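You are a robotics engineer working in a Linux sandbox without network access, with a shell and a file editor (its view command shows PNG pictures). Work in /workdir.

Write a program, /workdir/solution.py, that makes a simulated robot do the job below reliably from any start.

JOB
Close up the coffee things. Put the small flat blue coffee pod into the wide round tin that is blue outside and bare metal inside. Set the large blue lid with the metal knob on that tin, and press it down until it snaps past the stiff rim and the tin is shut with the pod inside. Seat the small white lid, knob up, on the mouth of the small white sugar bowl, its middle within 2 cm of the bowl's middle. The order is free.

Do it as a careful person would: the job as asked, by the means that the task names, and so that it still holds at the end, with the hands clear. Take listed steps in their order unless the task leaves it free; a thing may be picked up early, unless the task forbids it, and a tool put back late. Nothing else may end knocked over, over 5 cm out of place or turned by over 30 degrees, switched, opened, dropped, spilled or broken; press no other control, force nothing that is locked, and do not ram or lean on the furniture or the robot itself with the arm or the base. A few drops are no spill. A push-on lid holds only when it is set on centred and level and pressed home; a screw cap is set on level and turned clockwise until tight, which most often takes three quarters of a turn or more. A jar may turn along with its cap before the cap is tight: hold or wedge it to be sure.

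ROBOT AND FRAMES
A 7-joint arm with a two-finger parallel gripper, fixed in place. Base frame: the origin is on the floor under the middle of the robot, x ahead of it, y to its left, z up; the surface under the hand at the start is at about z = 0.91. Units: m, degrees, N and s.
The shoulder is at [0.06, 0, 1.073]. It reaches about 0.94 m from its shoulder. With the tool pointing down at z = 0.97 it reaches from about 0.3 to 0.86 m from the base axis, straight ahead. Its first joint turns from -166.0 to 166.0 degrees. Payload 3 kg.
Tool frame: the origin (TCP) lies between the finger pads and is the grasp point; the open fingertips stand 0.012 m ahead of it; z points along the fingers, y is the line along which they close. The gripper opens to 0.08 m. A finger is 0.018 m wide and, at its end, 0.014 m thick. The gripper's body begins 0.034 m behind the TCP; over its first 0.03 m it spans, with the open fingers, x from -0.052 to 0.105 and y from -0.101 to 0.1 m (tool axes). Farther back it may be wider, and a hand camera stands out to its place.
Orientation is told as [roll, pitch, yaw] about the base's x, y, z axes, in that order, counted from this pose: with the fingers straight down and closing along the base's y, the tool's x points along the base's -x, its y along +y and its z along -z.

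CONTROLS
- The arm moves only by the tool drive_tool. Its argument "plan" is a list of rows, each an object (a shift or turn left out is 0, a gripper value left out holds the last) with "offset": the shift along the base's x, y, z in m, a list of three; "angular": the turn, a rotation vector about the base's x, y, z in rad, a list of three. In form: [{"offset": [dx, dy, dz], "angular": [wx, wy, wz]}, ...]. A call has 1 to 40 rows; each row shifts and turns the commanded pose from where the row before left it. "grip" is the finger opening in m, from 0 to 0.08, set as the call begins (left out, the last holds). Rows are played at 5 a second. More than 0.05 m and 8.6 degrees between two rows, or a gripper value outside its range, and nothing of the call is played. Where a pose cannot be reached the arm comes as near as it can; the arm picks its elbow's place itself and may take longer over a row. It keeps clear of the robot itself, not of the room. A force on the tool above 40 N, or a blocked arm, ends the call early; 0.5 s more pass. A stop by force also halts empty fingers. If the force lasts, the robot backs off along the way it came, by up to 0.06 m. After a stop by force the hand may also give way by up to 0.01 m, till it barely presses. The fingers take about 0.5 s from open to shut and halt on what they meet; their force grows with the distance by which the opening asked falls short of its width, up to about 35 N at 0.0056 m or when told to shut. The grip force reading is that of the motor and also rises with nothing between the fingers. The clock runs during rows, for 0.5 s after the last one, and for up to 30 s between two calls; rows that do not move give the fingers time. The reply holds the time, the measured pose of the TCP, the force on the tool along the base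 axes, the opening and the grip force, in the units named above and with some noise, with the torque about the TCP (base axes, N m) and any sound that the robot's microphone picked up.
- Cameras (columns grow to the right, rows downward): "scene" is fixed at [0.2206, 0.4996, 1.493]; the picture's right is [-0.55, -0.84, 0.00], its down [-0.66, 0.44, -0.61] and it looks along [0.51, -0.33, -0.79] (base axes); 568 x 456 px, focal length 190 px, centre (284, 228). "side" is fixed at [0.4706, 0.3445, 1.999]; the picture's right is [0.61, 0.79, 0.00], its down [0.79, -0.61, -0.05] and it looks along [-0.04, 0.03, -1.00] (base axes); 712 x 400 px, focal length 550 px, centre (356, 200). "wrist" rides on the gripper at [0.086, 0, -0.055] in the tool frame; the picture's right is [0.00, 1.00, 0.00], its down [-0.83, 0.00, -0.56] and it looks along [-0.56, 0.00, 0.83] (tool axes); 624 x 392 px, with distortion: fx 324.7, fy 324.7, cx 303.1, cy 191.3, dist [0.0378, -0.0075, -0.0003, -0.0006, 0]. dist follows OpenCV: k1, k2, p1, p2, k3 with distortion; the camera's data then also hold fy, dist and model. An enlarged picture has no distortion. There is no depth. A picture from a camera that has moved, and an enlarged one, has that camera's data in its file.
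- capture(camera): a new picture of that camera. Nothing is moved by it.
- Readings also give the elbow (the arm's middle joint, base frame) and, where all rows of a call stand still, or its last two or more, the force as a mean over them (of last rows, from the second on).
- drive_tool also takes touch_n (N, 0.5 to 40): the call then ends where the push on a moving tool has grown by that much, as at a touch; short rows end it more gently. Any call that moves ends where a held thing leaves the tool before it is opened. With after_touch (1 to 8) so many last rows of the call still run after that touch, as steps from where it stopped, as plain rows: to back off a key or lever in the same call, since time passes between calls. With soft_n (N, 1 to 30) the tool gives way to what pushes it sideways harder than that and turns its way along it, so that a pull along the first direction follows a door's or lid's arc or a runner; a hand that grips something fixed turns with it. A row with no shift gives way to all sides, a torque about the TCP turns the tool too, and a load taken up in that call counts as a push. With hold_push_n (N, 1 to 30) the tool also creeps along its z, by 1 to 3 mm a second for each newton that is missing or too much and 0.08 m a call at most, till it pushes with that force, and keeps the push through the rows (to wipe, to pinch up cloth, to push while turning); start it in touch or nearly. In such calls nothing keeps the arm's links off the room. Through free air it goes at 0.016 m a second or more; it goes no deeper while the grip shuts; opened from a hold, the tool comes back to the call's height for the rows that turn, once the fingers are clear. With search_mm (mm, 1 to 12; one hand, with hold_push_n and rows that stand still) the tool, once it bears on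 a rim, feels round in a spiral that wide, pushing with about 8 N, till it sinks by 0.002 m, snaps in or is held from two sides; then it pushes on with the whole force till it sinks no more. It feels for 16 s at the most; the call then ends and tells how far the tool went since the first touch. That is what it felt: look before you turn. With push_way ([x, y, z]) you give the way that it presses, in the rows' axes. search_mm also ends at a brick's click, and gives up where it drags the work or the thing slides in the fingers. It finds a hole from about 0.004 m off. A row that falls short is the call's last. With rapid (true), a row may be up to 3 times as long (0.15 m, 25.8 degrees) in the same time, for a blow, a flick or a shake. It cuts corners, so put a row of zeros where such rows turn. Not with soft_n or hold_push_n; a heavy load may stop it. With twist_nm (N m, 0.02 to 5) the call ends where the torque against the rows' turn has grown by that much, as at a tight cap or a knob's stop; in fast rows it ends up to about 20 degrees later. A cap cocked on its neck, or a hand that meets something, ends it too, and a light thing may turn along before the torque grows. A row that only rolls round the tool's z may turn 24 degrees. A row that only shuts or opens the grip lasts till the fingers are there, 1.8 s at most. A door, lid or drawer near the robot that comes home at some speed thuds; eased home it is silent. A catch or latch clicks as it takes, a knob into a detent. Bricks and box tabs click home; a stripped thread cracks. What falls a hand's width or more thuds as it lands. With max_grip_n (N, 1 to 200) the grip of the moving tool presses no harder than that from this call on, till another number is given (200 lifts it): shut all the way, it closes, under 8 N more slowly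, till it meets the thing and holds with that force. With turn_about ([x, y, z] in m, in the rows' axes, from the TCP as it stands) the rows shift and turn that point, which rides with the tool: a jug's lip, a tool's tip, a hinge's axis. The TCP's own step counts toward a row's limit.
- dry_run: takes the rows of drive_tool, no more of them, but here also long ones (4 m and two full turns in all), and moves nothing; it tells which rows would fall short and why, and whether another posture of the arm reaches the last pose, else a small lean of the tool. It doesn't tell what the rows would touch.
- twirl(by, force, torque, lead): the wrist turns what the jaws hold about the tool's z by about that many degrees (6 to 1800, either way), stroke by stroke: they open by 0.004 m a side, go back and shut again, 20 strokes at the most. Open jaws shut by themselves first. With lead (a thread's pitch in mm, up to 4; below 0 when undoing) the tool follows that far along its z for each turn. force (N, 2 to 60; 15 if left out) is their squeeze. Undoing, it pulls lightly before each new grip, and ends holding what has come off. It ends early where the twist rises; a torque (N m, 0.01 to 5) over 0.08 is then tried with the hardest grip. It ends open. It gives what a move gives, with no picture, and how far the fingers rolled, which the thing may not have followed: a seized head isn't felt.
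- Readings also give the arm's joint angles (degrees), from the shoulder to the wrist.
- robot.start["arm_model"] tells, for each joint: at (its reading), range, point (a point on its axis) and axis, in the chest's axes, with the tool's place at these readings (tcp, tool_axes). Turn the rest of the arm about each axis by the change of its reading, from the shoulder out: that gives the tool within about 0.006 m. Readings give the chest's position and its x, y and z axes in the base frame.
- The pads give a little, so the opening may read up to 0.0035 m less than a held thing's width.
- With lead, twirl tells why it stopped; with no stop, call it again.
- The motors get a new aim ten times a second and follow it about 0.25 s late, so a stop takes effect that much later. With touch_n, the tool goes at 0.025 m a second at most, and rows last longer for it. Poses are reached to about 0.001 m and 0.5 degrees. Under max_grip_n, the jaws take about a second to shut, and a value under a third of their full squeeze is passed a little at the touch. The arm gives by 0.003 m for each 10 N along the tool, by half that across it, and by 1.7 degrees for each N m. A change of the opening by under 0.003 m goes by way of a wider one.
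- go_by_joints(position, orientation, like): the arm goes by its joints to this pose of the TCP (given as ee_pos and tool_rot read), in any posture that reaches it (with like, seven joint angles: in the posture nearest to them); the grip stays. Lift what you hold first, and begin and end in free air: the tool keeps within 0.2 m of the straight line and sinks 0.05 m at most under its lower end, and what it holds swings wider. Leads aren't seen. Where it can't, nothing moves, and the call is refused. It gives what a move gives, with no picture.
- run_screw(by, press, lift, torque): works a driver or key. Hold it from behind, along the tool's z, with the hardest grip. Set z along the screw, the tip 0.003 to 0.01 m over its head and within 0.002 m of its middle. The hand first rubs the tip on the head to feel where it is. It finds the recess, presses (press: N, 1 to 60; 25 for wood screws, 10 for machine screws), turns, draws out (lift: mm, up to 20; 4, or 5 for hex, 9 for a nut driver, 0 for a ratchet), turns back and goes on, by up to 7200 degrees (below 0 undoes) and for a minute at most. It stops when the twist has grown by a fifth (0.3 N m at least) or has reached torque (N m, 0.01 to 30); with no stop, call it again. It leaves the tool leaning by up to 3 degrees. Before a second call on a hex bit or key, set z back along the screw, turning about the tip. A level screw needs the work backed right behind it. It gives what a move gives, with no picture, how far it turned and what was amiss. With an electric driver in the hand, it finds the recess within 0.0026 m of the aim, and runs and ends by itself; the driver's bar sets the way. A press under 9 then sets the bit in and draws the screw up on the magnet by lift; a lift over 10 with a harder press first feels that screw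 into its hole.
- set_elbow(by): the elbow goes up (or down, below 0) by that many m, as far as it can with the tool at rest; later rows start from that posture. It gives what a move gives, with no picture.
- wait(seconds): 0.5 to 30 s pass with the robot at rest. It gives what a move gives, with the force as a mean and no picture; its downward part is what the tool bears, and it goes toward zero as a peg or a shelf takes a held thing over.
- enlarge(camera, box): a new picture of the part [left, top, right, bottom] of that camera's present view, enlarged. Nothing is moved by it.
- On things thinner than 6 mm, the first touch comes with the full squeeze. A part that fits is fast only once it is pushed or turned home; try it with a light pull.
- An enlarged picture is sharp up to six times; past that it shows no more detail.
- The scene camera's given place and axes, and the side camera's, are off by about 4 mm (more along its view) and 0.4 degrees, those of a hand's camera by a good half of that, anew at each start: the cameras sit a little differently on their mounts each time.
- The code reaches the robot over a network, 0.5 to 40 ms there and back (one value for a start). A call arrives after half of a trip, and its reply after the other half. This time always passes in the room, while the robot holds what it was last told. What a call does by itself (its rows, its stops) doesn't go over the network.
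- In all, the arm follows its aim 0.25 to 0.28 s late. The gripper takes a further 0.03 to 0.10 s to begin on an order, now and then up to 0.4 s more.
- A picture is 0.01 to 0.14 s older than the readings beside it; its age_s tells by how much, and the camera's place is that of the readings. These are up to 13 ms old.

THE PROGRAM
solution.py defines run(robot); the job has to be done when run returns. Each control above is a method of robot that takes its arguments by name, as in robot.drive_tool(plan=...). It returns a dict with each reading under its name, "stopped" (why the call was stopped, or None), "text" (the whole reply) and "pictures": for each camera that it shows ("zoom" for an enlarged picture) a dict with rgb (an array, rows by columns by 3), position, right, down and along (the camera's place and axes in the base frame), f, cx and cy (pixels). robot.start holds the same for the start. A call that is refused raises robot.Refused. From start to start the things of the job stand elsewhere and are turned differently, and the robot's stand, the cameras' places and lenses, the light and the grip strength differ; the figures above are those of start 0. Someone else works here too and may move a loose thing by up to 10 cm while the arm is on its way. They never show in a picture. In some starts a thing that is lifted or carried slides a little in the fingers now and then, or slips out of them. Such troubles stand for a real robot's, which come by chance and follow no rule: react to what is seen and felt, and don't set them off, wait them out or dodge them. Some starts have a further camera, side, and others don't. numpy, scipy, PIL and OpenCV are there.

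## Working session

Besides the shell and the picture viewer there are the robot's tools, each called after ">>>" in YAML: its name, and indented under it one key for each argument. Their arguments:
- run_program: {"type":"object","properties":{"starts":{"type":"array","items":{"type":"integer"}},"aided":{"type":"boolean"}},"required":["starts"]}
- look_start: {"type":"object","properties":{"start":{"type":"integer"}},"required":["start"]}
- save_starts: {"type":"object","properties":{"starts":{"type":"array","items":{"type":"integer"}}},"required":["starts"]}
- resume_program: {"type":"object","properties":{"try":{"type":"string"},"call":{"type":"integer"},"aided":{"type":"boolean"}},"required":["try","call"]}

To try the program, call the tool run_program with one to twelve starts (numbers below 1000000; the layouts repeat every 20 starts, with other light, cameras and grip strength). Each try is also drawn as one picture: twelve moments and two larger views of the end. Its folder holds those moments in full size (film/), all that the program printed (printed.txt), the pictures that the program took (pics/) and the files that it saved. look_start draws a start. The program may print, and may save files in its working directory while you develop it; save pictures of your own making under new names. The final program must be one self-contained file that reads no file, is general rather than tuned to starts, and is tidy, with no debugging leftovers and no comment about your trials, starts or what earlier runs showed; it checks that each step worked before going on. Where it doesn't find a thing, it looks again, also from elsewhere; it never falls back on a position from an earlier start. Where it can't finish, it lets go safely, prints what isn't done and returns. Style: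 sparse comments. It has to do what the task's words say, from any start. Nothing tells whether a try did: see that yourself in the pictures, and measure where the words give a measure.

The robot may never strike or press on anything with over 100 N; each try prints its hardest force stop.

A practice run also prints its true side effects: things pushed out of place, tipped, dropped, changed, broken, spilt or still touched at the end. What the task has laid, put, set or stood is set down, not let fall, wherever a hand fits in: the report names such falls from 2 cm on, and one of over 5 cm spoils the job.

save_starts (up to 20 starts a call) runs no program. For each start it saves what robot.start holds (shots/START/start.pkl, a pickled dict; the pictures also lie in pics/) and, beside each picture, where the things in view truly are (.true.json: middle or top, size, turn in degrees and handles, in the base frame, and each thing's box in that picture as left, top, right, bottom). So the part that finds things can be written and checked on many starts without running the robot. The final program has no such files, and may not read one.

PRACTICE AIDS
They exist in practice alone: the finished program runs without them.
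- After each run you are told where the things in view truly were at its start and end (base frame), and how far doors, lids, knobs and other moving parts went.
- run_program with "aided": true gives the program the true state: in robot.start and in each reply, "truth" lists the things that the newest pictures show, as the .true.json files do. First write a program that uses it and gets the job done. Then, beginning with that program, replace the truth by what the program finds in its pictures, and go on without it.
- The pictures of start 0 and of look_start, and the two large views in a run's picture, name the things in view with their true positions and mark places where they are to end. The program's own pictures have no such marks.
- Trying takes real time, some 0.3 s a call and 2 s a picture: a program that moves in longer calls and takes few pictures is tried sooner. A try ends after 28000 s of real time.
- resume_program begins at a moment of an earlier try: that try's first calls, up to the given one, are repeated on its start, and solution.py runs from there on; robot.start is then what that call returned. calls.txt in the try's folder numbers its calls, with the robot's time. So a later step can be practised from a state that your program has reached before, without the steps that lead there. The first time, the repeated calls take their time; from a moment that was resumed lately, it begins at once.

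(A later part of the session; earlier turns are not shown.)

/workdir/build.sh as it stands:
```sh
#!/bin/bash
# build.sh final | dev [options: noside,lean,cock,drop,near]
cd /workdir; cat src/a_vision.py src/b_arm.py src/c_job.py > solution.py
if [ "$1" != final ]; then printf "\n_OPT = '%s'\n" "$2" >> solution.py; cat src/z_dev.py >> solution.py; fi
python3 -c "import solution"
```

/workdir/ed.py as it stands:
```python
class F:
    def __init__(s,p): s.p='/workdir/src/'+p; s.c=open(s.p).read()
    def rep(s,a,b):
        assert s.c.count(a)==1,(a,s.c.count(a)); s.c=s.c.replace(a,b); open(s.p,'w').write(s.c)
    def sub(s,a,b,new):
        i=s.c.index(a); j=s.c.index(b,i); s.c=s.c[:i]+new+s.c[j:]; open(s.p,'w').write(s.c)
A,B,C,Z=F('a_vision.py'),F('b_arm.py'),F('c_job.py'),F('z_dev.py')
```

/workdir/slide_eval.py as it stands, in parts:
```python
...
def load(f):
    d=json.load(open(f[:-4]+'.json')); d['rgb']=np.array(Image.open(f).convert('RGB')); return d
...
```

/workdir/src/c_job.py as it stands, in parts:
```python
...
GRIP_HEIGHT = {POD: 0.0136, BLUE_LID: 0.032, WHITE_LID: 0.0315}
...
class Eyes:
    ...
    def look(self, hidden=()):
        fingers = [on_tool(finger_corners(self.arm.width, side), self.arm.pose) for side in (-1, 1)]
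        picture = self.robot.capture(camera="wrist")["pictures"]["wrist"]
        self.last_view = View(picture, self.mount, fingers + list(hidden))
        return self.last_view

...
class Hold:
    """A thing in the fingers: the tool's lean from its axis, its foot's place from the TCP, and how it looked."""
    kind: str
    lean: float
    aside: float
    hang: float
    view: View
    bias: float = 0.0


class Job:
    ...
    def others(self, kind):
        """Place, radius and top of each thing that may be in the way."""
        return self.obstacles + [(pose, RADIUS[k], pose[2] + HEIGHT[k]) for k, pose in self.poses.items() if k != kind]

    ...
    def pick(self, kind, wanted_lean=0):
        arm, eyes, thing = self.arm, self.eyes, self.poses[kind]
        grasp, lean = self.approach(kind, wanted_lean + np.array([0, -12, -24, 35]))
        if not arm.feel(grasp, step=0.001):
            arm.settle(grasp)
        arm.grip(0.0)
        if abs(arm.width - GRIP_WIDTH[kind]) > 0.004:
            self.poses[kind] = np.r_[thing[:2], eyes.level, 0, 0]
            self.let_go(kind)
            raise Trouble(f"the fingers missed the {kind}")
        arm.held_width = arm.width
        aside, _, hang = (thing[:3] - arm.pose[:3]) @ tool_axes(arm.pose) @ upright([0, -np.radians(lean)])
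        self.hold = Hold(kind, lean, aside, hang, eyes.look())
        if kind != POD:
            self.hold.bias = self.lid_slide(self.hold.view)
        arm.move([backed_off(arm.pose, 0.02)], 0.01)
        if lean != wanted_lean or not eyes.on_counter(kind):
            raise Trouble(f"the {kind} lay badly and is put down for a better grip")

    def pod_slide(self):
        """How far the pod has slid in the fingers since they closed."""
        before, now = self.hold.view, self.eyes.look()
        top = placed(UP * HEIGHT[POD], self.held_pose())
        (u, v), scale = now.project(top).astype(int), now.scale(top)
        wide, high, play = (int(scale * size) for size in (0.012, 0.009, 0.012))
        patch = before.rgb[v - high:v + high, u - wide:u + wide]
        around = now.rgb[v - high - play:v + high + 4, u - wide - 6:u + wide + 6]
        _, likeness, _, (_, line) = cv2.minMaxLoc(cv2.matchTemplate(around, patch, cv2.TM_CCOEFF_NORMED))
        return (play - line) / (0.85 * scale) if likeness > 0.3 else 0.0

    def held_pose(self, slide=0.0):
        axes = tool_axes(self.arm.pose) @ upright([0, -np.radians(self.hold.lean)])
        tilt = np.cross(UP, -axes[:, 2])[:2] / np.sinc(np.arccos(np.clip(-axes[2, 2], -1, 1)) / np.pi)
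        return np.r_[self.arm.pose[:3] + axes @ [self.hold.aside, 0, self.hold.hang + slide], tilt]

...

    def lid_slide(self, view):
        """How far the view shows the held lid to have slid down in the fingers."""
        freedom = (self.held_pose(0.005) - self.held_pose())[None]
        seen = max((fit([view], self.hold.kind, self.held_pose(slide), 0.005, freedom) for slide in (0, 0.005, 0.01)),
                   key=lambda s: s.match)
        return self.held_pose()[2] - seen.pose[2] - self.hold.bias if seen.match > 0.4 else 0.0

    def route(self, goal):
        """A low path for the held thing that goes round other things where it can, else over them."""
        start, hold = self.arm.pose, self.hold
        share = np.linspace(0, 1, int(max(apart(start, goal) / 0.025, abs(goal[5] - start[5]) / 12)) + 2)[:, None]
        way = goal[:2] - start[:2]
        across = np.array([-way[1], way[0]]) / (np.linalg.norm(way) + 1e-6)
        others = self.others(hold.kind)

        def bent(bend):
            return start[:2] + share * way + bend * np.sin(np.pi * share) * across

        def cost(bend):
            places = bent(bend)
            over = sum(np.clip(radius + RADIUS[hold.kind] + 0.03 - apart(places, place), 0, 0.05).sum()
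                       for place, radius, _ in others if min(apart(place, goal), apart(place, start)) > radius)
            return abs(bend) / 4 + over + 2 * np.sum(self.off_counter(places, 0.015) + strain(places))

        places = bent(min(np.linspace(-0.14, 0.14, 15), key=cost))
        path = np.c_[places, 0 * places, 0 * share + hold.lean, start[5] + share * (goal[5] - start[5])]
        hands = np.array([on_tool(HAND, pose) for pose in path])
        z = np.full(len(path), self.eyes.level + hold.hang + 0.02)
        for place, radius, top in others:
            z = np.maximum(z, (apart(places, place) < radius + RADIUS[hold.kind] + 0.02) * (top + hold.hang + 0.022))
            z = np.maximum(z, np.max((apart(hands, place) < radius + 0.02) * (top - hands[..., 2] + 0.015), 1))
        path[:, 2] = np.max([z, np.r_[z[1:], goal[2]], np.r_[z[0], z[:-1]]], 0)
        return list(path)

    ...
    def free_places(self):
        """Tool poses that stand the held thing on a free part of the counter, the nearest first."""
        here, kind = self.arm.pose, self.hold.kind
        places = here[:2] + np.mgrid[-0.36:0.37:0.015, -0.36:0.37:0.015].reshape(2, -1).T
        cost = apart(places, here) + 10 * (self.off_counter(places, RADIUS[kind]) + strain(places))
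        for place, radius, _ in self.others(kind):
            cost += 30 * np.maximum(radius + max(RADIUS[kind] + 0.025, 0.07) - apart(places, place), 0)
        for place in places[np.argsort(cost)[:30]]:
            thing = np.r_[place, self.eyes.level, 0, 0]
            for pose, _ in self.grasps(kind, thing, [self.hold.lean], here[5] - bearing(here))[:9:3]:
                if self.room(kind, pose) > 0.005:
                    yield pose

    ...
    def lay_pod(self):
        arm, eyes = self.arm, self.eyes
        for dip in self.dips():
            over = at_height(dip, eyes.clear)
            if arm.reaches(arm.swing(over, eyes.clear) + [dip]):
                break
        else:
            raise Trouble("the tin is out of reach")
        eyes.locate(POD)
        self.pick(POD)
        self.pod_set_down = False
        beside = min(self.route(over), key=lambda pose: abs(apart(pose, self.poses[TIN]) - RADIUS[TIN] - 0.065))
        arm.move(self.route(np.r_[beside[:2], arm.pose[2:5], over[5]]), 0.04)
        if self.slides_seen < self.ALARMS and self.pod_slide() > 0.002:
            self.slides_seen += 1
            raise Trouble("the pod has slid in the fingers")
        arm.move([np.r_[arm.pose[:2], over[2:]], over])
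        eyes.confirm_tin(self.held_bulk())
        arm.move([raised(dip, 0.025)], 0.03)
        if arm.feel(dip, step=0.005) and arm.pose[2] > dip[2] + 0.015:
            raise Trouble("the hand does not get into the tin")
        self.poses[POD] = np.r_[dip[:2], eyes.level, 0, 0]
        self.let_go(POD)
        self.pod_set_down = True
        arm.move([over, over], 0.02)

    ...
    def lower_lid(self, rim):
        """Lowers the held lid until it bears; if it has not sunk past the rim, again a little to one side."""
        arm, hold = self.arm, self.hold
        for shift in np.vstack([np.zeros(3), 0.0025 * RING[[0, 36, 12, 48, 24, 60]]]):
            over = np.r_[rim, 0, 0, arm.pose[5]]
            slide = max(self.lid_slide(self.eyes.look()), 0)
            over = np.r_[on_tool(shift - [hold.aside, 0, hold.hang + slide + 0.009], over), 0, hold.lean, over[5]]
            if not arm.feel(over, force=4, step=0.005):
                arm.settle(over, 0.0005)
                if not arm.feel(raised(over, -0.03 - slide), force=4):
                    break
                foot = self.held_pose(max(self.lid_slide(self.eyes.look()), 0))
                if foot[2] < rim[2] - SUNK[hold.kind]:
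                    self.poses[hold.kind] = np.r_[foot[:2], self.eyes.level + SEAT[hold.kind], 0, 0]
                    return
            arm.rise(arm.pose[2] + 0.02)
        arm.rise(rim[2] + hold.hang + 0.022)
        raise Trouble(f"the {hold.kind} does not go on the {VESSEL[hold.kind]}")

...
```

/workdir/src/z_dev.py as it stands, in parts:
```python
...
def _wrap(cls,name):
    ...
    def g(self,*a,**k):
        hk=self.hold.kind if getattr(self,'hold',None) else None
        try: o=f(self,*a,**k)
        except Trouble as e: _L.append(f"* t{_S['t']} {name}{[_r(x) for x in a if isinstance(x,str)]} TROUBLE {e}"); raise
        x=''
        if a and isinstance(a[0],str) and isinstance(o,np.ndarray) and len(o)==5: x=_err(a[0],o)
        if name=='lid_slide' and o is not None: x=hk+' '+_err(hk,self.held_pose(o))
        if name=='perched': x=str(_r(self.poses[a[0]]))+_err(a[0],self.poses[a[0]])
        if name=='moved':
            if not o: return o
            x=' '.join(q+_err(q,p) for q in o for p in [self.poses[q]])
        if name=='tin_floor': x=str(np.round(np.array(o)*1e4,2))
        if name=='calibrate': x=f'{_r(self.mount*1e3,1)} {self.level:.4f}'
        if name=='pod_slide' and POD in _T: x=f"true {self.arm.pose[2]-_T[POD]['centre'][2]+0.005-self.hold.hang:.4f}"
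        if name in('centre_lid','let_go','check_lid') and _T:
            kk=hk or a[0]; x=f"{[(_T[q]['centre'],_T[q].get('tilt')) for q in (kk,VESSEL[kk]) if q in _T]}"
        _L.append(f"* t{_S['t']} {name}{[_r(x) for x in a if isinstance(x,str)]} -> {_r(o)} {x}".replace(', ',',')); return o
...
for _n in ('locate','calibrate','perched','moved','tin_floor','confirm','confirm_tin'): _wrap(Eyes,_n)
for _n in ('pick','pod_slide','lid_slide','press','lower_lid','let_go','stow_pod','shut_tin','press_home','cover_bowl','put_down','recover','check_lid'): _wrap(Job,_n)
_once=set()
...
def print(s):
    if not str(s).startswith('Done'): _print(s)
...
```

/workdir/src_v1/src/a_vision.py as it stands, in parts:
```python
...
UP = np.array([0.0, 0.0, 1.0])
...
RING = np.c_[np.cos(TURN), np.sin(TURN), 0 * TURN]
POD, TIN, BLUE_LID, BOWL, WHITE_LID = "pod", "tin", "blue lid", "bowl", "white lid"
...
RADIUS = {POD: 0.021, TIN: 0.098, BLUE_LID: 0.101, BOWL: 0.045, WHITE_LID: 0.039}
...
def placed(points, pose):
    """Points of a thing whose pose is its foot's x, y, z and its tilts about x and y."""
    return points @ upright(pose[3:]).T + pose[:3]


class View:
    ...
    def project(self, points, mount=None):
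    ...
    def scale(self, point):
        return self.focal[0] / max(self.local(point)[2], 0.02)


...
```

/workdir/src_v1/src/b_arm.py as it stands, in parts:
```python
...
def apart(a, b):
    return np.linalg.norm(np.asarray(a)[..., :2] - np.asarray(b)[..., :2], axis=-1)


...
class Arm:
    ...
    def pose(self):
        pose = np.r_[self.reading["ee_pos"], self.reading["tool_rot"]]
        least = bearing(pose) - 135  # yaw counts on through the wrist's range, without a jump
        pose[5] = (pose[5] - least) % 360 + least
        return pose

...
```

```bash
cd /workdir && python3 - <<'E'
from ed import *
C.rep('''    view: View
    bias: float = 0.0
''','''    view: View
''')
C.rep('''        if kind != POD:
            self.hold.bias = self.lid_slide(self.hold.view)
''','')
C.sub('''    def pod_slide(self):''','''    def held_pose''','''    def slide(self):
        """How far the held thing has slid down in the fingers since they closed."""
        before, now = self.hold.view, self.eyes.look()
        spot = placed(UP * 0.7 * GRIP_HEIGHT[self.hold.kind], self.held_pose())
        (u, v), scale = now.project(spot).astype(int), now.scale(spot)
        wide, high, play = (int(scale * size) for size in (0.012, 0.009, 0.012))
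        patch = before.rgb[v - high:v + high, u - wide:u + wide]
        around = now.rgb[v - high - play:v + high + 4, u - wide - 6:u + wide + 6]
        _, likeness, _, (_, line) = cv2.minMaxLoc(cv2.matchTemplate(around, patch, cv2.TM_CCOEFF_NORMED))
        return max(play - line, 0) / (0.85 * scale) if likeness > 0.6 else 0.0

''')
C.sub('''    def lid_slide(self, view):''','''    def route''','')
C.rep('self.pod_slide() > 0.002','self.slide() > 0.002')
C.rep('''        for shift in np.vstack([np.zeros(3), 0.0025 * RING[[0, 36, 12, 48, 24, 60]]]):
            over = np.r_[rim, 0, 0, arm.pose[5]]
            slide = max(self.lid_slide(self.eyes.look()), 0)
''','''        for attempt in range(10):
            shift, slide = 0.0003 * attempt * RING[27 * attempt % len(RING)], self.slide()
            over = np.r_[rim, 0, 0, arm.pose[5]]
''')
C.rep('self.held_pose(max(self.lid_slide(self.eyes.look()), 0))','self.held_pose(self.slide())')
C.rep('if it has not sunk past the rim, again a little to one side.','if it has not sunk past the rim, again along a small spiral.')
Z.rep("if name=='lid_slide' and","if name=='slide' and")
Z.rep("'pod_slide','lid_slide',","'slide',")
E
sed -n '/def lower_lid/,/def press/p' src/c_job.py; ./build.sh dev; cat > sunk.py <<'E'
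import pickle,numpy as np
R=pickle.load(open('slide_R.pkl','rb')); C=pickle.load(open('slide_cases.pkl','rb'))
for kind in ('white lid','blue lid'):
    print(kind,sorted(round(o['low']*1e3-max(o['knob'],0),1).item() for o,x in zip(R,C) if x['kind']==kind and o['low']<0.008))
E
python3 sunk.py
```

```text
    def lower_lid(self, rim):
        """Lowers the held lid until it bears; if it has not sunk past the rim, again along a small spiral."""
        arm, hold = self.arm, self.hold
        for attempt in range(10):
            shift, slide = 0.0003 * attempt * RING[27 * attempt % len(RING)], self.slide()
            over = np.r_[rim, 0, 0, arm.pose[5]]
            over = np.r_[on_tool(shift - [hold.aside, 0, hold.hang + slide + 0.009], over), 0, hold.lean, over[5]]
            if not arm.feel(over, force=4, step=0.005):
                arm.settle(over, 0.0005)
                if not arm.feel(raised(over, -0.03 - slide), force=4):
                    break
                foot = self.held_pose(self.slide())
                if foot[2] < rim[2] - SUNK[hold.kind]:
                    self.poses[hold.kind] = np.r_[foot[:2], self.eyes.level + SEAT[hold.kind], 0, 0]
                    return
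            arm.rise(arm.pose[2] + 0.02)
        arm.rise(rim[2] + hold.hang + 0.022)
        raise Trouble(f"the {hold.kind} does not go on the {VESSEL[hold.kind]}")

    def press(self, kind, force):
white lid [-7.7, -7.6, -7.5, -7.5, -7.4, -7.3, -7.3, -7.3, -7.3, -7.3, -7.2, -7.2, -7.2, -7.2, -7.1, -7.1, -7.1, -7.1, -7.1, -7.1, -7.1, -7.1, -7.1, -7.0, -7.0, -7.0, -7.0, -7.0, -7.0, -7.0, -7.0, -7.0, -7.0, -7.0, -7.0, -6.9, -6.9, -6.9, -6.9, -6.9, -6.9, -6.9, -6.9, -6.9, -6.9, -6.9, -6.9, -6.9, -6.8, -6.8, -6.8, -6.8, -6.8, -6.7, -6.7, -6.6, -6.5, -1.9, -1.0, -1.0, -1.0, -0.8, -0.7, -0.4, -0.0, 0.3]
blue lid [-17.4, -16.7, -15.3, -14.1, -13.9, -13.8, -13.8, -13.5, -13.3, -13.2, -13.1, -13.1, -13.0, -13.0, -13.0, -12.9, -12.9, -12.9, -12.9, -12.9, -12.9, -12.9, -12.9, -12.8, -12.8, -12.8, -12.8, -12.8, -12.8, -12.8, -12.8, -12.8, -12.8, -12.7, -12.7, -12.7, -12.7, -12.7, -12.7, -12.7, -12.7, -12.7, -12.7, -12.7, -12.6, -12.6, -12.6, -12.4, -12.0, -11.3, -10.8, -10.4, -10.3, -9.3, -9.2, -6.6, -6.4, -6.3, -6.3, -5.4, -4.6, -2.4, -2.3, -2.3, -2.3, -2.2, -2.0, -1.9, -1.9, -1.9, -1.9, -1.8, -1.8, -1.7, -1.7, -1.6, -1.5, -0.5, -0.4, -0.4, -0.3, -0.3, -0.3, -0.2, -0.1, 3.4, 5.0, 5.1, 5.2]
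```

>>> run_program:
  starts: [3000,3003,3004,3005,3006,3009,3011,3012,3013,3015]
  aided: true

```text
start 3000: the program ran to its end; ended at 126 s after 125 calls; force stops 0; side effects: none; picture: runs/038_start3000/film.png
truly, at the start (base frame, m): decaf pod middle [0.338, 0.314, 0.915], turned 38.0 degrees; biscuit tin middle [0.416, 0.594, 0.952], turned 74.0 degrees; sugar bowl lid middle [0.479, 0.3, 0.928], turned -130.0 degrees; sugar bowl middle [0.378, 0.2, 0.942], turned 160.0 degrees
truly, at the end (base frame, m): decaf pod middle [0.381, 0.623, 0.919], turned 111.0 degrees; biscuit tin middle [0.416, 0.595, 0.952], turned 74.0 degrees; sugar bowl lid middle [0.379, 0.199, 0.986], turned -134.0 degrees; sugar bowl middle [0.378, 0.2, 0.942], turned 160.0 degrees; lid middle [0.416, 0.595, 0.997], turned -111.0 degrees; sponge middle [0.778, 0.226, 0.926]
truly, parts that move: spray bottle trigger turns from 0 (shut) to 20 (open) degrees: -0 at the start, -0 to -0 on the way, -0 at the end; tap lever turns from 0 (shut) to 40 (open) degrees: -0 at the start, -0 to -0 on the way, -0 at the end; tap spout turns from 0 (shut) to 60 (open) degrees: 0 at the start, 0 to 0 on the way, 0 at the end

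start 3003: the program ran to its end; ended at 123 s after 124 calls; force stops 0; side effects: none; picture: runs/038_start3003/film.png
truly, at the start (base frame, m): decaf pod middle [0.375, 0.706, 0.915], turned 136.0 degrees; biscuit tin middle [0.45, 0.561, 0.952], turned -130.0 degrees; sugar bowl lid middle [0.467, 0.148, 0.928], turned 98.0 degrees; sugar bowl middle [0.506, 0.332, 0.942], turned 162.0 degrees
truly, at the end (base frame, m): decaf pod middle [0.416, 0.592, 0.919], turned -166.0 degrees; biscuit tin middle [0.45, 0.561, 0.952], turned -130.0 degrees; sugar bowl lid middle [0.505, 0.331, 0.986], turned 113.0 degrees; sugar bowl middle [0.506, 0.332, 0.942], turned 162.0 degrees; lid middle [0.45, 0.561, 0.997], turned -117.0 degrees; sponge middle [0.778, 0.226, 0.926]
truly, parts that move: spray bottle trigger turns from 0 (shut) to 20 (open) degrees: -0 at the start, -0 to -0 on the way, -0 at the end; tap lever turns from 0 (shut) to 40 (open) degrees: -0 at the start, -0 to -0 on the way, -0 at the end; tap spout turns from 0 (shut) to 60 (open) degrees: 0 at the start, 0 to 0 on the way, 0 at the end

start 3004: the program ran to its end; ended at 159 s after 173 calls; force stops 0; side effects: none; picture: runs/038_start3004/film.png
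truly, at the start (base frame, m): decaf pod middle [0.192, 0.328, 0.915], turned 46.0 degrees; biscuit tin middle [0.332, 0.577, 0.952], turned 131.0 degrees; sugar bowl lid middle [0.514, 0.162, 0.928], turned -65.0 degrees; sugar bowl middle [0.356, 0.331, 0.942], turned -18.0 degrees
truly, at the end (base frame, m): decaf pod middle [0.289, 0.604, 0.919], turned 26.0 degrees; biscuit tin middle [0.331, 0.578, 0.952], turned 131.0 degrees; sugar bowl lid middle [0.357, 0.329, 0.986], turned -30.0 degrees; sugar bowl middle [0.356, 0.33, 0.942], turned -17.0 degrees; lid middle [0.331, 0.578, 0.999], turned -106.0 degrees
truly, parts that move: tap lever turns from 0 (shut) to 40 (open) degrees: -0 at the start, -0 to -0 on the way, -0 at the end; tap spout turns from 0 (shut) to 60 (open) degrees: 0 at the start, 0 to 0 on the way, 0 at the end
Setback: the hand met something on its way to the pod
Setback: it slipped out of the fingers

start 3005: the program ran to its end; ended at 199 s after 208 calls; force stops 0; side effects: none; picture: runs/038_start3005/film.png
truly, at the start (base frame, m): decaf pod middle [0.493, 0.274, 0.915], turned -127.0 degrees; biscuit tin middle [0.76, 0.195, 0.952], turned 86.0 degrees; sugar bowl lid middle [0.586, -0.125, 0.928], turned 1.0 degrees; sugar bowl middle [0.558, 0.158, 0.942], turned 118.0 degrees
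truly, at the end (base frame, m): decaf pod middle [0.752, 0.24, 0.919], turned -73.0 degrees; biscuit tin middle [0.76, 0.195, 0.952], turned 86.0 degrees; sugar bowl lid middle [0.559, 0.158, 0.986], turned 30.0 degrees; sugar bowl middle [0.558, 0.158, 0.942], turned 118.0 degrees; lid middle [0.76, 0.194, 0.997], turned -164.0 degrees
truly, parts that move: tap spout turns from 0 (shut) to 60 (open) degrees: 0 at the start, 0 to 0 on the way, 0 at the end; spray bottle trigger turns from 0 (shut) to 20 (open) degrees: -0 at the start, -0 to -0 on the way, -0 at the end; tap lever turns from 0 (shut) to 40 (open) degrees: -0 at the start, -0 to -0 on the way, -0 at the end
Setback: the pod is not where it should be
Setback: the pod lay badly and is put down for a better grip
Setback: the pod lay badly and is put down for a better grip

start 3006: the program ran to its end; ended at 167 s after 170 calls; force stops 0; side effects: none; picture: runs/038_start3006/film.png
truly, at the start (base frame, m): decaf pod middle [0.215, 0.392, 0.915], turned -26.0 degrees; biscuit tin middle [0.414, 0.644, 0.952], turned -32.0 degrees; sugar bowl lid middle [0.467, 0.185, 0.928], turned -34.0 degrees; sugar bowl middle [0.339, 0.286, 0.942], turned -43.0 degrees
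truly, at the end (base frame, m): decaf pod middle [0.373, 0.672, 0.919], turned 49.0 degrees; biscuit tin middle [0.412, 0.645, 0.952], turned -33.0 degrees; sugar bowl lid middle [0.339, 0.286, 0.986], turned -16.0 degrees; sugar bowl middle [0.339, 0.286, 0.942], turned -43.0 degrees; lid middle [0.412, 0.645, 0.997], turned -114.0 degrees
truly, parts that move: tap spout turns from 0 (shut) to 60 (open) degrees: 0 at the start, 0 to 0 on the way, 0 at the end; tap lever turns from 0 (shut) to 40 (open) degrees: -0 at the start, -0 to -0 on the way, -0 at the end
Setback: the pod is not where it should be
Setback: the pod lay badly and is put down for a better grip

start 3009: the program ran to its end; ended at 132 s after 133 calls; force stops 0; side effects: none; picture: runs/038_start3009/film.png
truly, at the start (base frame, m): decaf pod middle [0.286, 0.33, 0.915], turned 134.0 degrees; biscuit tin middle [0.336, 0.524, 0.952], turned -119.0 degrees; sugar bowl lid middle [0.389, 0.151, 0.928], turned 4.0 degrees; sugar bowl middle [0.141, 0.381, 0.942], turned -126.0 degrees
truly, at the end (base frame, m): decaf pod middle [0.295, 0.554, 0.919], turned 60.0 degrees; biscuit tin middle [0.336, 0.526, 0.952], turned -119.0 degrees; sugar bowl lid middle [0.14, 0.382, 0.986], turned 53.0 degrees; sugar bowl middle [0.141, 0.381, 0.942], turned -126.0 degrees; lid middle [0.336, 0.526, 0.999], turned -110.0 degrees
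truly, parts that move: tap lever turns from 0 (shut) to 40 (open) degrees: -0 at the start, -0 to -0 on the way, -0 at the end; tap spout turns from 0 (shut) to 60 (open) degrees: 0 at the start, 0 to 0 on the way, 0 at the end

start 3011: the program ran to its end; ended at 130 s after 132 calls; force stops 0; side effects: none; picture: runs/038_start3011/film.png
truly, at the start (base frame, m): decaf pod middle [0.171, 0.471, 0.915], turned -9.0 degrees; biscuit tin middle [0.437, 0.578, 0.952], turned -160.0 degrees; sugar bowl lid middle [0.43, 0.171, 0.928], turned 158.0 degrees; sugar bowl middle [0.31, 0.377, 0.942], turned -151.0 degrees
truly, at the end (base frame, m): decaf pod middle [0.403, 0.607, 0.919], turned -67.0 degrees; biscuit tin middle [0.437, 0.578, 0.952], turned -160.0 degrees; sugar bowl lid middle [0.311, 0.376, 0.986], turned -174.0 degrees; sugar bowl middle [0.31, 0.377, 0.942], turned -151.0 degrees; lid middle [0.437, 0.578, 0.997], turned -113.0 degrees
truly, parts that move: tap lever turns from 0 (shut) to 40 (open) degrees: -0 at the start, -0 to -0 on the way, -0 at the end

start 3012: the program ran to its end; ended at 141 s after 150 calls; force stops 0; side effects: none; picture: runs/038_start3012/film.png
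truly, at the start (base frame, m): decaf pod middle [0.425, 0.392, 0.915], turned -17.0 degrees; biscuit tin middle [0.424, 0.674, 0.952], turned 31.0 degrees; sugar bowl lid middle [0.44, 0.202, 0.928], turned -117.0 degrees; sugar bowl middle [0.304, 0.304, 0.942], turned 4.0 degrees
truly, at the end (base frame, m): decaf pod middle [0.385, 0.704, 0.919], turned -63.0 degrees; biscuit tin middle [0.425, 0.676, 0.952], turned 31.0 degrees; sugar bowl lid middle [0.304, 0.305, 0.986], turned -99.0 degrees; sugar bowl middle [0.304, 0.304, 0.942], turned 4.0 degrees; lid middle [0.425, 0.676, 0.998], turned -108.0 degrees
truly, parts that move: tap spout turns from 0 (shut) to 60 (open) degrees: 0 at the start, 0 to 0 on the way, 0 at the end; tap lever turns from 0 (shut) to 40 (open) degrees: -0 at the start, -0 to -0 on the way, -0 at the end

start 3013: the program ran to its end; ended at 169 s after 175 calls; force stops 0; side effects: none; picture: runs/038_start3013/film.png
truly, at the start (base frame, m): decaf pod middle [0.247, 0.346, 0.915], turned 161.0 degrees; biscuit tin middle [0.426, 0.612, 0.952], turned -43.0 degrees; sugar bowl lid middle [0.394, 0.322, 0.928], turned 17.0 degrees; sugar bowl middle [0.173, 0.431, 0.942], turned -103.0 degrees; lid middle [0.607, 0.296, 0.927], turned -135.0 degrees
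truly, at the end (base frame, m): decaf pod middle [0.388, 0.641, 0.919], turned 75.0 degrees; biscuit tin middle [0.426, 0.611, 0.952], turned -43.0 degrees; sugar bowl lid middle [0.173, 0.431, 0.986], turned 72.0 degrees; sugar bowl middle [0.173, 0.431, 0.942], turned -103.0 degrees; lid middle [0.426, 0.611, 0.998], turned -106.0 degrees; tap spout middle [0.182, 0.91, 1.182], turned to 0.0 degrees (shut 0.0, open 60.0)
truly, parts that move: tap spout turns from 0 (shut) to 60 (open) degrees: 0 at the start, 0 to 0 on the way, 0 at the end; tap lever turns from 0 (shut) to 40 (open) degrees: -0 at the start, -0 to -0 on the way, -0 at the end
Setback: it slipped out of the fingers
Setback: it slipped out of the fingers

start 3015: the program ran to its end; ended at 140 s after 142 calls; force stops 0; side effects: none; picture: runs/038_start3015/film.png
truly, at the start (base frame, m): decaf pod middle [0.368, 0.145, 0.915], turned -25.0 degrees; biscuit tin middle [0.816, 0.153, 0.952], turned 121.0 degrees; sugar bowl lid middle [0.452, -0.02, 0.928], turned 142.0 degrees; sugar bowl middle [0.576, -0.067, 0.942], turned -99.0 degrees
truly, at the end (base frame, m): decaf pod middle [0.812, 0.204, 0.919], turned -57.0 degrees; biscuit tin middle [0.817, 0.153, 0.952], turned 121.0 degrees; sugar bowl lid middle [0.575, -0.068, 0.986], turned 137.0 degrees; sugar bowl middle [0.576, -0.067, 0.942], turned -99.0 degrees; lid middle [0.817, 0.153, 0.997], turned -157.0 degrees; sponge middle [0.66, -0.39, 0.926]; spray bottle middle [1.06, -0.15, 1.161], turned -90.0 degrees
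truly, parts that move: spray bottle trigger turns from 0 (shut) to 20 (open) degrees: -0 at the start, -0 to -0 on the way, -0 at the end; tap lever turns from 0 (shut) to 40 (open) degrees: -0 at the start, -0 to -0 on the way, -0 at the end
```

```bash
cd /workdir && for d in runs/038_start*; do echo -n "${d#runs/038_} "; grep -E "slide\[|press\[" $d/log.txt | sed -E 's/.*slide\[\] -> (\S+) (\w).*err\[.*,(.*)\] tilt.*/\2:\1(\3)/; s/.*press\[.(\w).*-> /P\1=/' | tr '\n' ' '; echo; done
```

```text
start3000 p:0.0(-1.2) b:0.0026(-1.0) b:0.0026(-0.9) Pb=0.001  w:0.0(-1.0) w:0.0(-0.8) Pw=0.001  
start3003 p:0.0(-0.2) b:0.0(-0.7) b:0.0(-0.2) Pb=0.0005  w:0.0004(-1.3) w:0.0(-0.5) Pw=0.0005  
start3004 p:0.0(0.3) b:0.0(-0.2) b:0.0(0.1) Pb=0.0024  w:0.0(0.3) w:0.0(0.0) Pw=0.0003  
start3005 p:0.0(-0.3) b:0.0(0.6) b:0.0(0.3) Pb=0.0003  w:0.0(-0.2) w:0.0022(0.2) Pw=0.0006  
start3006 p:0.0(-0.6) b:0.0(-0.3) b:0.0(-0.1) Pb=0.0008  w:0.0(-0.8) w:0.0(-0.5) Pw=0.0007  
start3009 p:0.0(-0.5) b:0.0(-0.3) b:0.0(-0.5) Pb=0.0027  w:0.0(-1.0) w:0.0(-0.6) Pw=0.0006  
start3011 p:0.0(0.1) b:0.0(-0.2) b:0.0(0.1) Pb=0.001  w:0.0(-0.4) w:0.0(-0.3) Pw=0.0004  
start3012 p:0.0(-0.2) b:0.0015(0.5) b:0.0015(-0.3) b:0.0015(0.4) b:0.0011(0.1) b:0.0011(0.4) b:0.0011(0.9) Pb=0.0012  w:0.0026(-0.4) w:0.0026(-0.4) Pw=0.0001  
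start3013 p:0.0(0.0) b:0.0(0.3) b:0.0(0.2) Pb=0.0011  w:0.0(0.2) w:0.0(0.0) Pw=-0.0002  
start3015 p:0.0(-1.2) b:0.0(-0.3) b:0.0(-0.3) b:0.0(0.3) b:0.0(0.2) Pb=0.0009  w:0.0(-0.8) w:0.0(-0.4) Pw=0.0004  
```

```bash
cd /workdir && grep -E "^\*.*(locate\['pod|TROUBLE|put_down|let_go\['pod)" runs/038_start3004/log.txt | cut -c1-130 | head -6; echo; grep -E "^\*.*(locate\['pod|pick.*TROUBLE|put_down|let_go\['pod)|'grip': 0.0}|dry_run" runs/038_start3005/log.txt | cut -c1-170 | head -20; grep -m1 "locate\['blue" runs/038_start3005/log.txt
```

```text
* t9.9 locate['pod'] -> [0.1927,0.3274,0.91,0.0,0.0] err[0.7,-0.6,0.0] tilt 0.0/0
* t34.5 locate['pod'] -> [0.1922,0.3275,0.9098,0.0,0.0] err[0.2,-0.5,-0.2] tilt 0.0/0
* t39.9 pick['pod'] TROUBLE the hand met something on its way to the pod
* t39.9 stow_pod[] TROUBLE the hand met something on its way to the pod
* t47.4 locate['pod'] -> [0.1641,0.3795,0.9098,0.0,0.0] err[0.1,-0.5,-0.2] tilt 0.0/0
* t67.7 let_go['pod'] -> None [([0.29,0.603,0.919],0),([0.332,0.577,0.952],0)]

* t8.4 locate['pod'] -> [0.4924,0.2763,0.91,0.0,0.0] err[-0.6,2.3,0.0] tilt 0.0/0
* t34.1 locate['pod'] -> [0.4935,0.2739,0.9102,0.0,0.0] err[0.5,-0.1,0.2] tilt 0.0/0
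* t37.1 pick['pod'] TROUBLE the pod is not where it should be
* t44.0 locate['pod'] -> [0.5668,0.2461,0.9102,0.0,0.0] err[-0.2,0.1,0.2] tilt 0.0/0
  60 drive n3 {'grip': 0.0} t57.4 [0.5671,0.2457,0.926] [-0.2,-23.7,-66.4] F0.54 g0.0411 J[48,17,-17,121,-25,50,115] 
* t58.6 pick['pod'] TROUBLE the pod lay badly and is put down for a better grip
* t65.9 let_go['pod'] -> None [([0.607,0.27,0.915],0),([0.76,0.195,0.952],0)]
* t65.9 put_down[] -> None 
* t73.1 locate['pod'] -> [0.6075,0.2701,0.9102,0.0,0.0] err[0.5,0.1,0.2] tilt 0.0/0
  91 drive n3 {'grip': 0.0} t88.2 [0.6069,0.2699,0.9247] [-0.2,-11.9,-66.1] F0.09 g0.0405 J[43,22,-15,112,-8,48,101] 
* t89.4 pick['pod'] TROUBLE the pod lay badly and is put down for a better grip
* t96.7 let_go['pod'] -> None [([0.605,0.275,0.915],0),([0.76,0.195,0.952],0)]
* t96.7 put_down[] -> None 
* t104.0 locate['pod'] -> [0.6053,0.2749,0.9102,0.0,0.0] err[0.3,-0.1,0.2] tilt 0.0/0
  122 drive n3 {'grip': 0.0} t118.6 [0.605,0.2747,0.9238] [0.0,0.1,-65.7] F0.09 g0.0405 J[40,21,-14,113,7,46,88] 
* t129.1 let_go['pod'] -> None [([0.753,0.24,0.919],0),([0.76,0.195,0.952],0)]
  153 drive n3 {'grip': 0.0} t146.7 [0.7805,-0.0292,0.9418] [-0.1,0.1,7.8] F0.26 g0.02 J[7,39,-12,82,9,60,-15] 
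  192 drive n3 {'grip': 0.0} t183.3 [0.587,-0.1249,0.9416] [-0.1,-0.1,-12.1] F0.92 g0.0187 J[4,9,-17,128,4,43,-4] 
* t5.2 locate['blue lid'] -> [0.7811,-0.0264,0.91,0.0,0.0] err[1.1,2.6,0.0] tilt 0.0/0
```

```bash
cd /workdir && python3 - <<'E'
from ed import *
C.rep('''        for place, radius, _ in self.others(kind):
            cost += 30 * np.maximum(radius + max(RADIUS[kind] + 0.025, 0.07) - apart(places, place), 0)
''','''        gap = max(RADIUS[kind] + 0.025, 0.07 + 0.005 * min(self.failures, 6))
        for place, radius, _ in self.others(kind):
            cost += 30 * np.maximum(radius + gap - apart(places, place), 0)
''')
E
./build.sh dev lean,near
```

```text
(no output)
```

>>> run_program:
  starts: [3005,3008,3016]
  aided: true

```text
start 3005: the program ran to its end; ended at 221 s after 218 calls; force stops 0; side effects: sugar bowl lid is still touched; picture: runs/039_start3005/film.png
truly, at the start (base frame, m): decaf pod middle [0.493, 0.274, 0.915], turned -127.0 degrees; biscuit tin middle [0.76, 0.195, 0.952], turned 86.0 degrees; sugar bowl lid middle [0.586, -0.125, 0.928], turned 1.0 degrees; sugar bowl middle [0.558, 0.158, 0.942], turned 118.0 degrees
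truly, at the end (base frame, m): decaf pod middle [0.752, 0.242, 0.919], turned -109.0 degrees; biscuit tin middle [0.761, 0.195, 0.952], turned 86.0 degrees; sugar bowl lid middle [0.581, -0.126, 0.947], turned 1.0 degrees; sugar bowl middle [0.558, 0.158, 0.942], turned 118.0 degrees; sponge middle [0.76, -0.34, 0.926]; lid middle [0.761, 0.195, 0.997], turned -164.0 degrees
truly, parts that move: tap spout turns from 0 (shut) to 60 (open) degrees: 0 at the start, 0 to 0 on the way, 0 at the end; spray bottle trigger turns from 0 (shut) to 20 (open) degrees: -0 at the start, -0 to -0 on the way, -0 at the end; tap lever turns from 0 (shut) to 40 (open) degrees: -0 at the start, -0 to -0 on the way, -0 at the end
Setback: the pod is not where it should be
Setback: dev mishap
Setback: the pod lay badly and is put down for a better grip
 line 961, in run
    covered = ready and job.manage(job.cover_bowl)
                        ~~~~~~~~~~^^^^^^^^^^^^^^^^
  File "solution.py", line 948, in manage
    step()
    ~~~~^^
  File "solution.py", line 1003, in g
    try: o=f(self,*a,**k)
           ~^^^^^^^^^^^^^
  File "solution.py", line 913, in cover_bowl
    rim = self.take_lid(WHITE_LID)
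  File "solution.py", line 858, in take_lid
    self.pick(kind, lean)
    ~~~~~~~~~^^^^^^^^^^^^
  File "solution.py", line 1050, in _p2
    t=self.poses[TIN]; d=self.arm.pose[:2]-t[:2]; d/=np.linalg.norm(d)
      ~~~~~~~~~~^^^^^
KeyError: 'tin'

start 3008: the program ran to its end; ended at 195 s after 199 calls; force stops 0; side effects: sugar bowl lid is still touched; picture: runs/039_start3008/film.png
truly, at the start (base frame, m): decaf pod middle [0.246, 0.392, 0.915], turned 134.0 degrees; biscuit tin middle [0.358, 0.602, 0.952], turned -71.0 degrees; sugar bowl lid middle [0.436, 0.198, 0.928], turned 37.0 degrees; sugar bowl middle [0.282, 0.288, 0.942], turned -1.0 degrees; lid middle [0.557, 0.317, 0.927], turned -135.0 degrees
truly, at the end (base frame, m): decaf pod middle [0.315, 0.63, 0.919], turned -95.0 degrees; biscuit tin middle [0.356, 0.602, 0.952], turned -71.0 degrees; sugar bowl lid middle [0.431, 0.196, 0.948], turned 37.0 degrees; sugar bowl middle [0.282, 0.288, 0.942], turned -1.0 degrees; sponge middle [0.778, 0.226, 0.926]; lid middle [0.356, 0.602, 0.998], turned -109.0 degrees
truly, parts that move: tap lever turns from 0 (shut) to 40 (open) degrees: -0 at the start, -0 to -0 on the way, -0 at the end; tap spout turns from 0 (shut) to 60 (open) degrees: 0 at the start, 0 to 0 on the way, 0 at the end
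Setback: dev mishap
Setback: the pod lay badly and is put down for a better grip
 line 961, in run
    covered = ready and job.manage(job.cover_bowl)
                        ~~~~~~~~~~^^^^^^^^^^^^^^^^
  File "solution.py", line 948, in manage
    step()
    ~~~~^^
  File "solution.py", line 1003, in g
    try: o=f(self,*a,**k)
           ~^^^^^^^^^^^^^
  File "solution.py", line 913, in cover_bowl
    rim = self.take_lid(WHITE_LID)
  File "solution.py", line 858, in take_lid
    self.pick(kind, lean)
    ~~~~~~~~~^^^^^^^^^^^^
  File "solution.py", line 1050, in _p2
    t=self.poses[TIN]; d=self.arm.pose[:2]-t[:2]; d/=np.linalg.norm(d)
      ~~~~~~~~~~^^^^^
KeyError: 'tin'

start 3016: the program ran to its end; ended at 225 s after 218 calls; force stops 0; side effects: sugar bowl lid is still touched; picture: runs/039_start3016/film.png
truly, at the start (base frame, m): decaf pod middle [0.348, 0.427, 0.915], turned 42.0 degrees; biscuit tin middle [0.452, 0.642, 0.952], turned 152.0 degrees; sugar bowl lid middle [0.462, 0.209, 0.928], turned 61.0 degrees; sugar bowl middle [0.329, 0.312, 0.942], turned -28.0 degrees
truly, at the end (base frame, m): decaf pod middle [0.414, 0.673, 0.919], turned -164.0 degrees; biscuit tin middle [0.452, 0.642, 0.952], turned 152.0 degrees; sugar bowl lid middle [0.457, 0.208, 0.948], turned 61.0 degrees; sugar bowl middle [0.329, 0.312, 0.942], turned -28.0 degrees; sponge middle [0.848, 0.226, 0.926]; lid middle [0.452, 0.643, 0.997], turned -108.0 degrees
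truly, parts that move: tap spout turns from 0 (shut) to 60 (open) degrees: 0 at the start, 0 to 0 on the way, 0 at the end; tap lever turns from 0 (shut) to 40 (open) degrees: -0 at the start, -0 to -0 on the way, -0 at the end
Setback: dev mishap
Setback: the pod lay badly and is put down for a better grip
Setback: it slipped out of the fingers
 line 961, in run
    covered = ready and job.manage(job.cover_bowl)
                        ~~~~~~~~~~^^^^^^^^^^^^^^^^
  File "solution.py", line 948, in manage
    step()
    ~~~~^^
  File "solution.py", line 1003, in g
    try: o=f(self,*a,**k)
           ~^^^^^^^^^^^^^
  File "solution.py", line 913, in cover_bowl
    rim = self.take_lid(WHITE_LID)
  File "solution.py", line 858, in take_lid
    self.pick(kind, lean)
    ~~~~~~~~~^^^^^^^^^^^^
  File "solution.py", line 1050, in _p2
    t=self.poses[TIN]; d=self.arm.pose[:2]-t[:2]; d/=np.linalg.norm(d)
      ~~~~~~~~~~^^^^^
KeyError: 'tin'
```

```bash
cd /workdir && for d in runs/039_start*; do echo -n "${d#runs/039_} "; grep -E "slide\[|press\[" $d/log.txt | sed -E 's/.*slide\[\] -> (\S+) (\w).*err\[.*,(.*)\] tilt.*/\2:\1(\3)/; s/.*press\[.(\w).*-> /P\1=/' | tr '\n' ' '; echo; done; ./build.sh final
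```

```text
start3005 p:0.0(0.4) b:0.0(0.7) b:0.0(0.4) Pb=0.0002  
start3008 p:0.0(0.3) b:0.0054(-2.3) b:0.005(-1.6) Pb=0.0009  
start3016 p:0.0(-0.2) b:0.0(0.5) b:0.0(0.1) Pb=0.0005  
```

```bash
cd /workdir && python3 - <<'E'
from ed import *
Z.rep("t=self.poses[TIN]; d=","t=self.poses.get(TIN,self.poses[BLUE_LID]).copy(); t[2]=self.eyes.level; d=")
E
grep -n "poses\[TIN\]" src/c_job.py | cut -c1-110; ./build.sh dev lean,near
```

```text
174:        middle = self.poses[TIN][:3] + UP * HEIGHT[POD]
188:        seen = fit([view], TIN, self.poses[TIN], 0.008)
189:        if sum(self.tin_floor(view)) > 0.0004 or seen.support > 0.25 and apart(seen.pose, self.poses[TIN])
436:        tin = self.poses[TIN]
464:        beside = min(self.route(over), key=lambda pose: abs(apart(pose, self.poses[TIN]) - RADIUS[TIN] - 0
539:        del self.poses[TIN]  # the lid now stands for both
```

>>> run_program:
  starts: [3008,3016]
  aided: true

```text
start 3008: the program ran to its end; ended at 411 s after 464 calls; force stops 0; side effects: none; picture: runs/040_start3008/film.png
truly, at the start (base frame, m): decaf pod middle [0.246, 0.392, 0.915], turned 134.0 degrees; biscuit tin middle [0.358, 0.602, 0.952], turned -71.0 degrees; sugar bowl lid middle [0.436, 0.198, 0.928], turned 37.0 degrees; sugar bowl middle [0.282, 0.288, 0.942], turned -1.0 degrees; lid middle [0.557, 0.317, 0.927], turned -135.0 degrees
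truly, at the end (base frame, m): decaf pod middle [0.318, 0.631, 0.919], turned -62.0 degrees; biscuit tin middle [0.358, 0.603, 0.952], turned -71.0 degrees; sugar bowl lid middle [0.281, 0.288, 0.986], turned -30.0 degrees; sugar bowl middle [0.282, 0.288, 0.942], turned -1.0 degrees; lid middle [0.358, 0.603, 0.997], turned -105.0 degrees
truly, parts that move: tap lever turns from 0 (shut) to 40 (open) degrees: -0 at the start, -0 to -0 on the way, -0 at the end; tap spout turns from 0 (shut) to 60 (open) degrees: 0 at the start, 0 to 0 on the way, 0 at the end
Setback: dev mishap
Setback: the pod is not where it should be
Setback: the pod is not where it should be
Setback: the pod is not where it should be
Setback: the pod is not where it should be
Setback: the pod is not where it should be
Setback: the pod is not where it should be
Setback: the pod is not where it should be
Setback: the pod is not where it should be
Setback: the pod is not where it should be
Setback: the pod is not where it should be
Setback: the pod is not where it should be
Setback: the pod lay badly and is put down for a better grip
Setback: dev mishap

start 3016: the program ran to its end; ended at 272 s after 261 calls; force stops 0; side effects: none; picture: runs/040_start3016/film.png
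truly, at the start (base frame, m): decaf pod middle [0.348, 0.427, 0.915], turned 42.0 degrees; biscuit tin middle [0.452, 0.642, 0.952], turned 152.0 degrees; sugar bowl lid middle [0.462, 0.209, 0.928], turned 61.0 degrees; sugar bowl middle [0.329, 0.312, 0.942], turned -28.0 degrees
truly, at the end (base frame, m): decaf pod middle [0.416, 0.67, 0.919], turned 179.0 degrees; biscuit tin middle [0.452, 0.642, 0.952], turned 152.0 degrees; sugar bowl lid middle [0.329, 0.312, 0.986], turned -111.0 degrees; sugar bowl middle [0.329, 0.312, 0.942], turned -28.0 degrees; lid middle [0.452, 0.642, 0.997], turned -111.0 degrees
truly, parts that move: tap spout turns from 0 (shut) to 60 (open) degrees: 0 at the start, 0 to 0 on the way, 0 at the end; tap lever turns from 0 (shut) to 40 (open) degrees: -0 at the start, -0 to -0 on the way, -0 at the end
Setback: dev mishap
Setback: the pod lay badly and is put down for a better grip
Setback: dev mishap
```

```bash
cd /workdir && for d in $(ls -d runs/* | tail -2); do echo -n "$d "; grep -E "slide\[|press\[" $d/log.txt | sed -E 's/.*slide\[\] -> (\S+) (\w).*err\[.*,(.*)\] tilt.*/\2:\1(\3)/; s/.*press\[.(\w).*-> /P\1=/' | tr '\n' ' '; echo; done; ./build.sh final; cp solution.py final_v3.py; awk 'length>120' solution.py | wc -l; grep -cE "truth|open\(|pickle|_OPT|lid_slide|pod_slide|bias" solution.py; wc -l solution.py
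```

```text
runs/040_start3008 p:0.0(0.1) b:0.0(-0.4) b:0.0(0.2) Pb=0.0004  w:0.0(0.0) w:0.0(0.0) Pw=-0.0  
runs/040_start3016 p:0.0(-0.3) b:0.0035(-1.3) b:0.0032(-0.7) Pb=0.0005  w:0.0(-0.3) w:0.0(-0.2) Pw=0.0001  
0
0
963 solution.py
```

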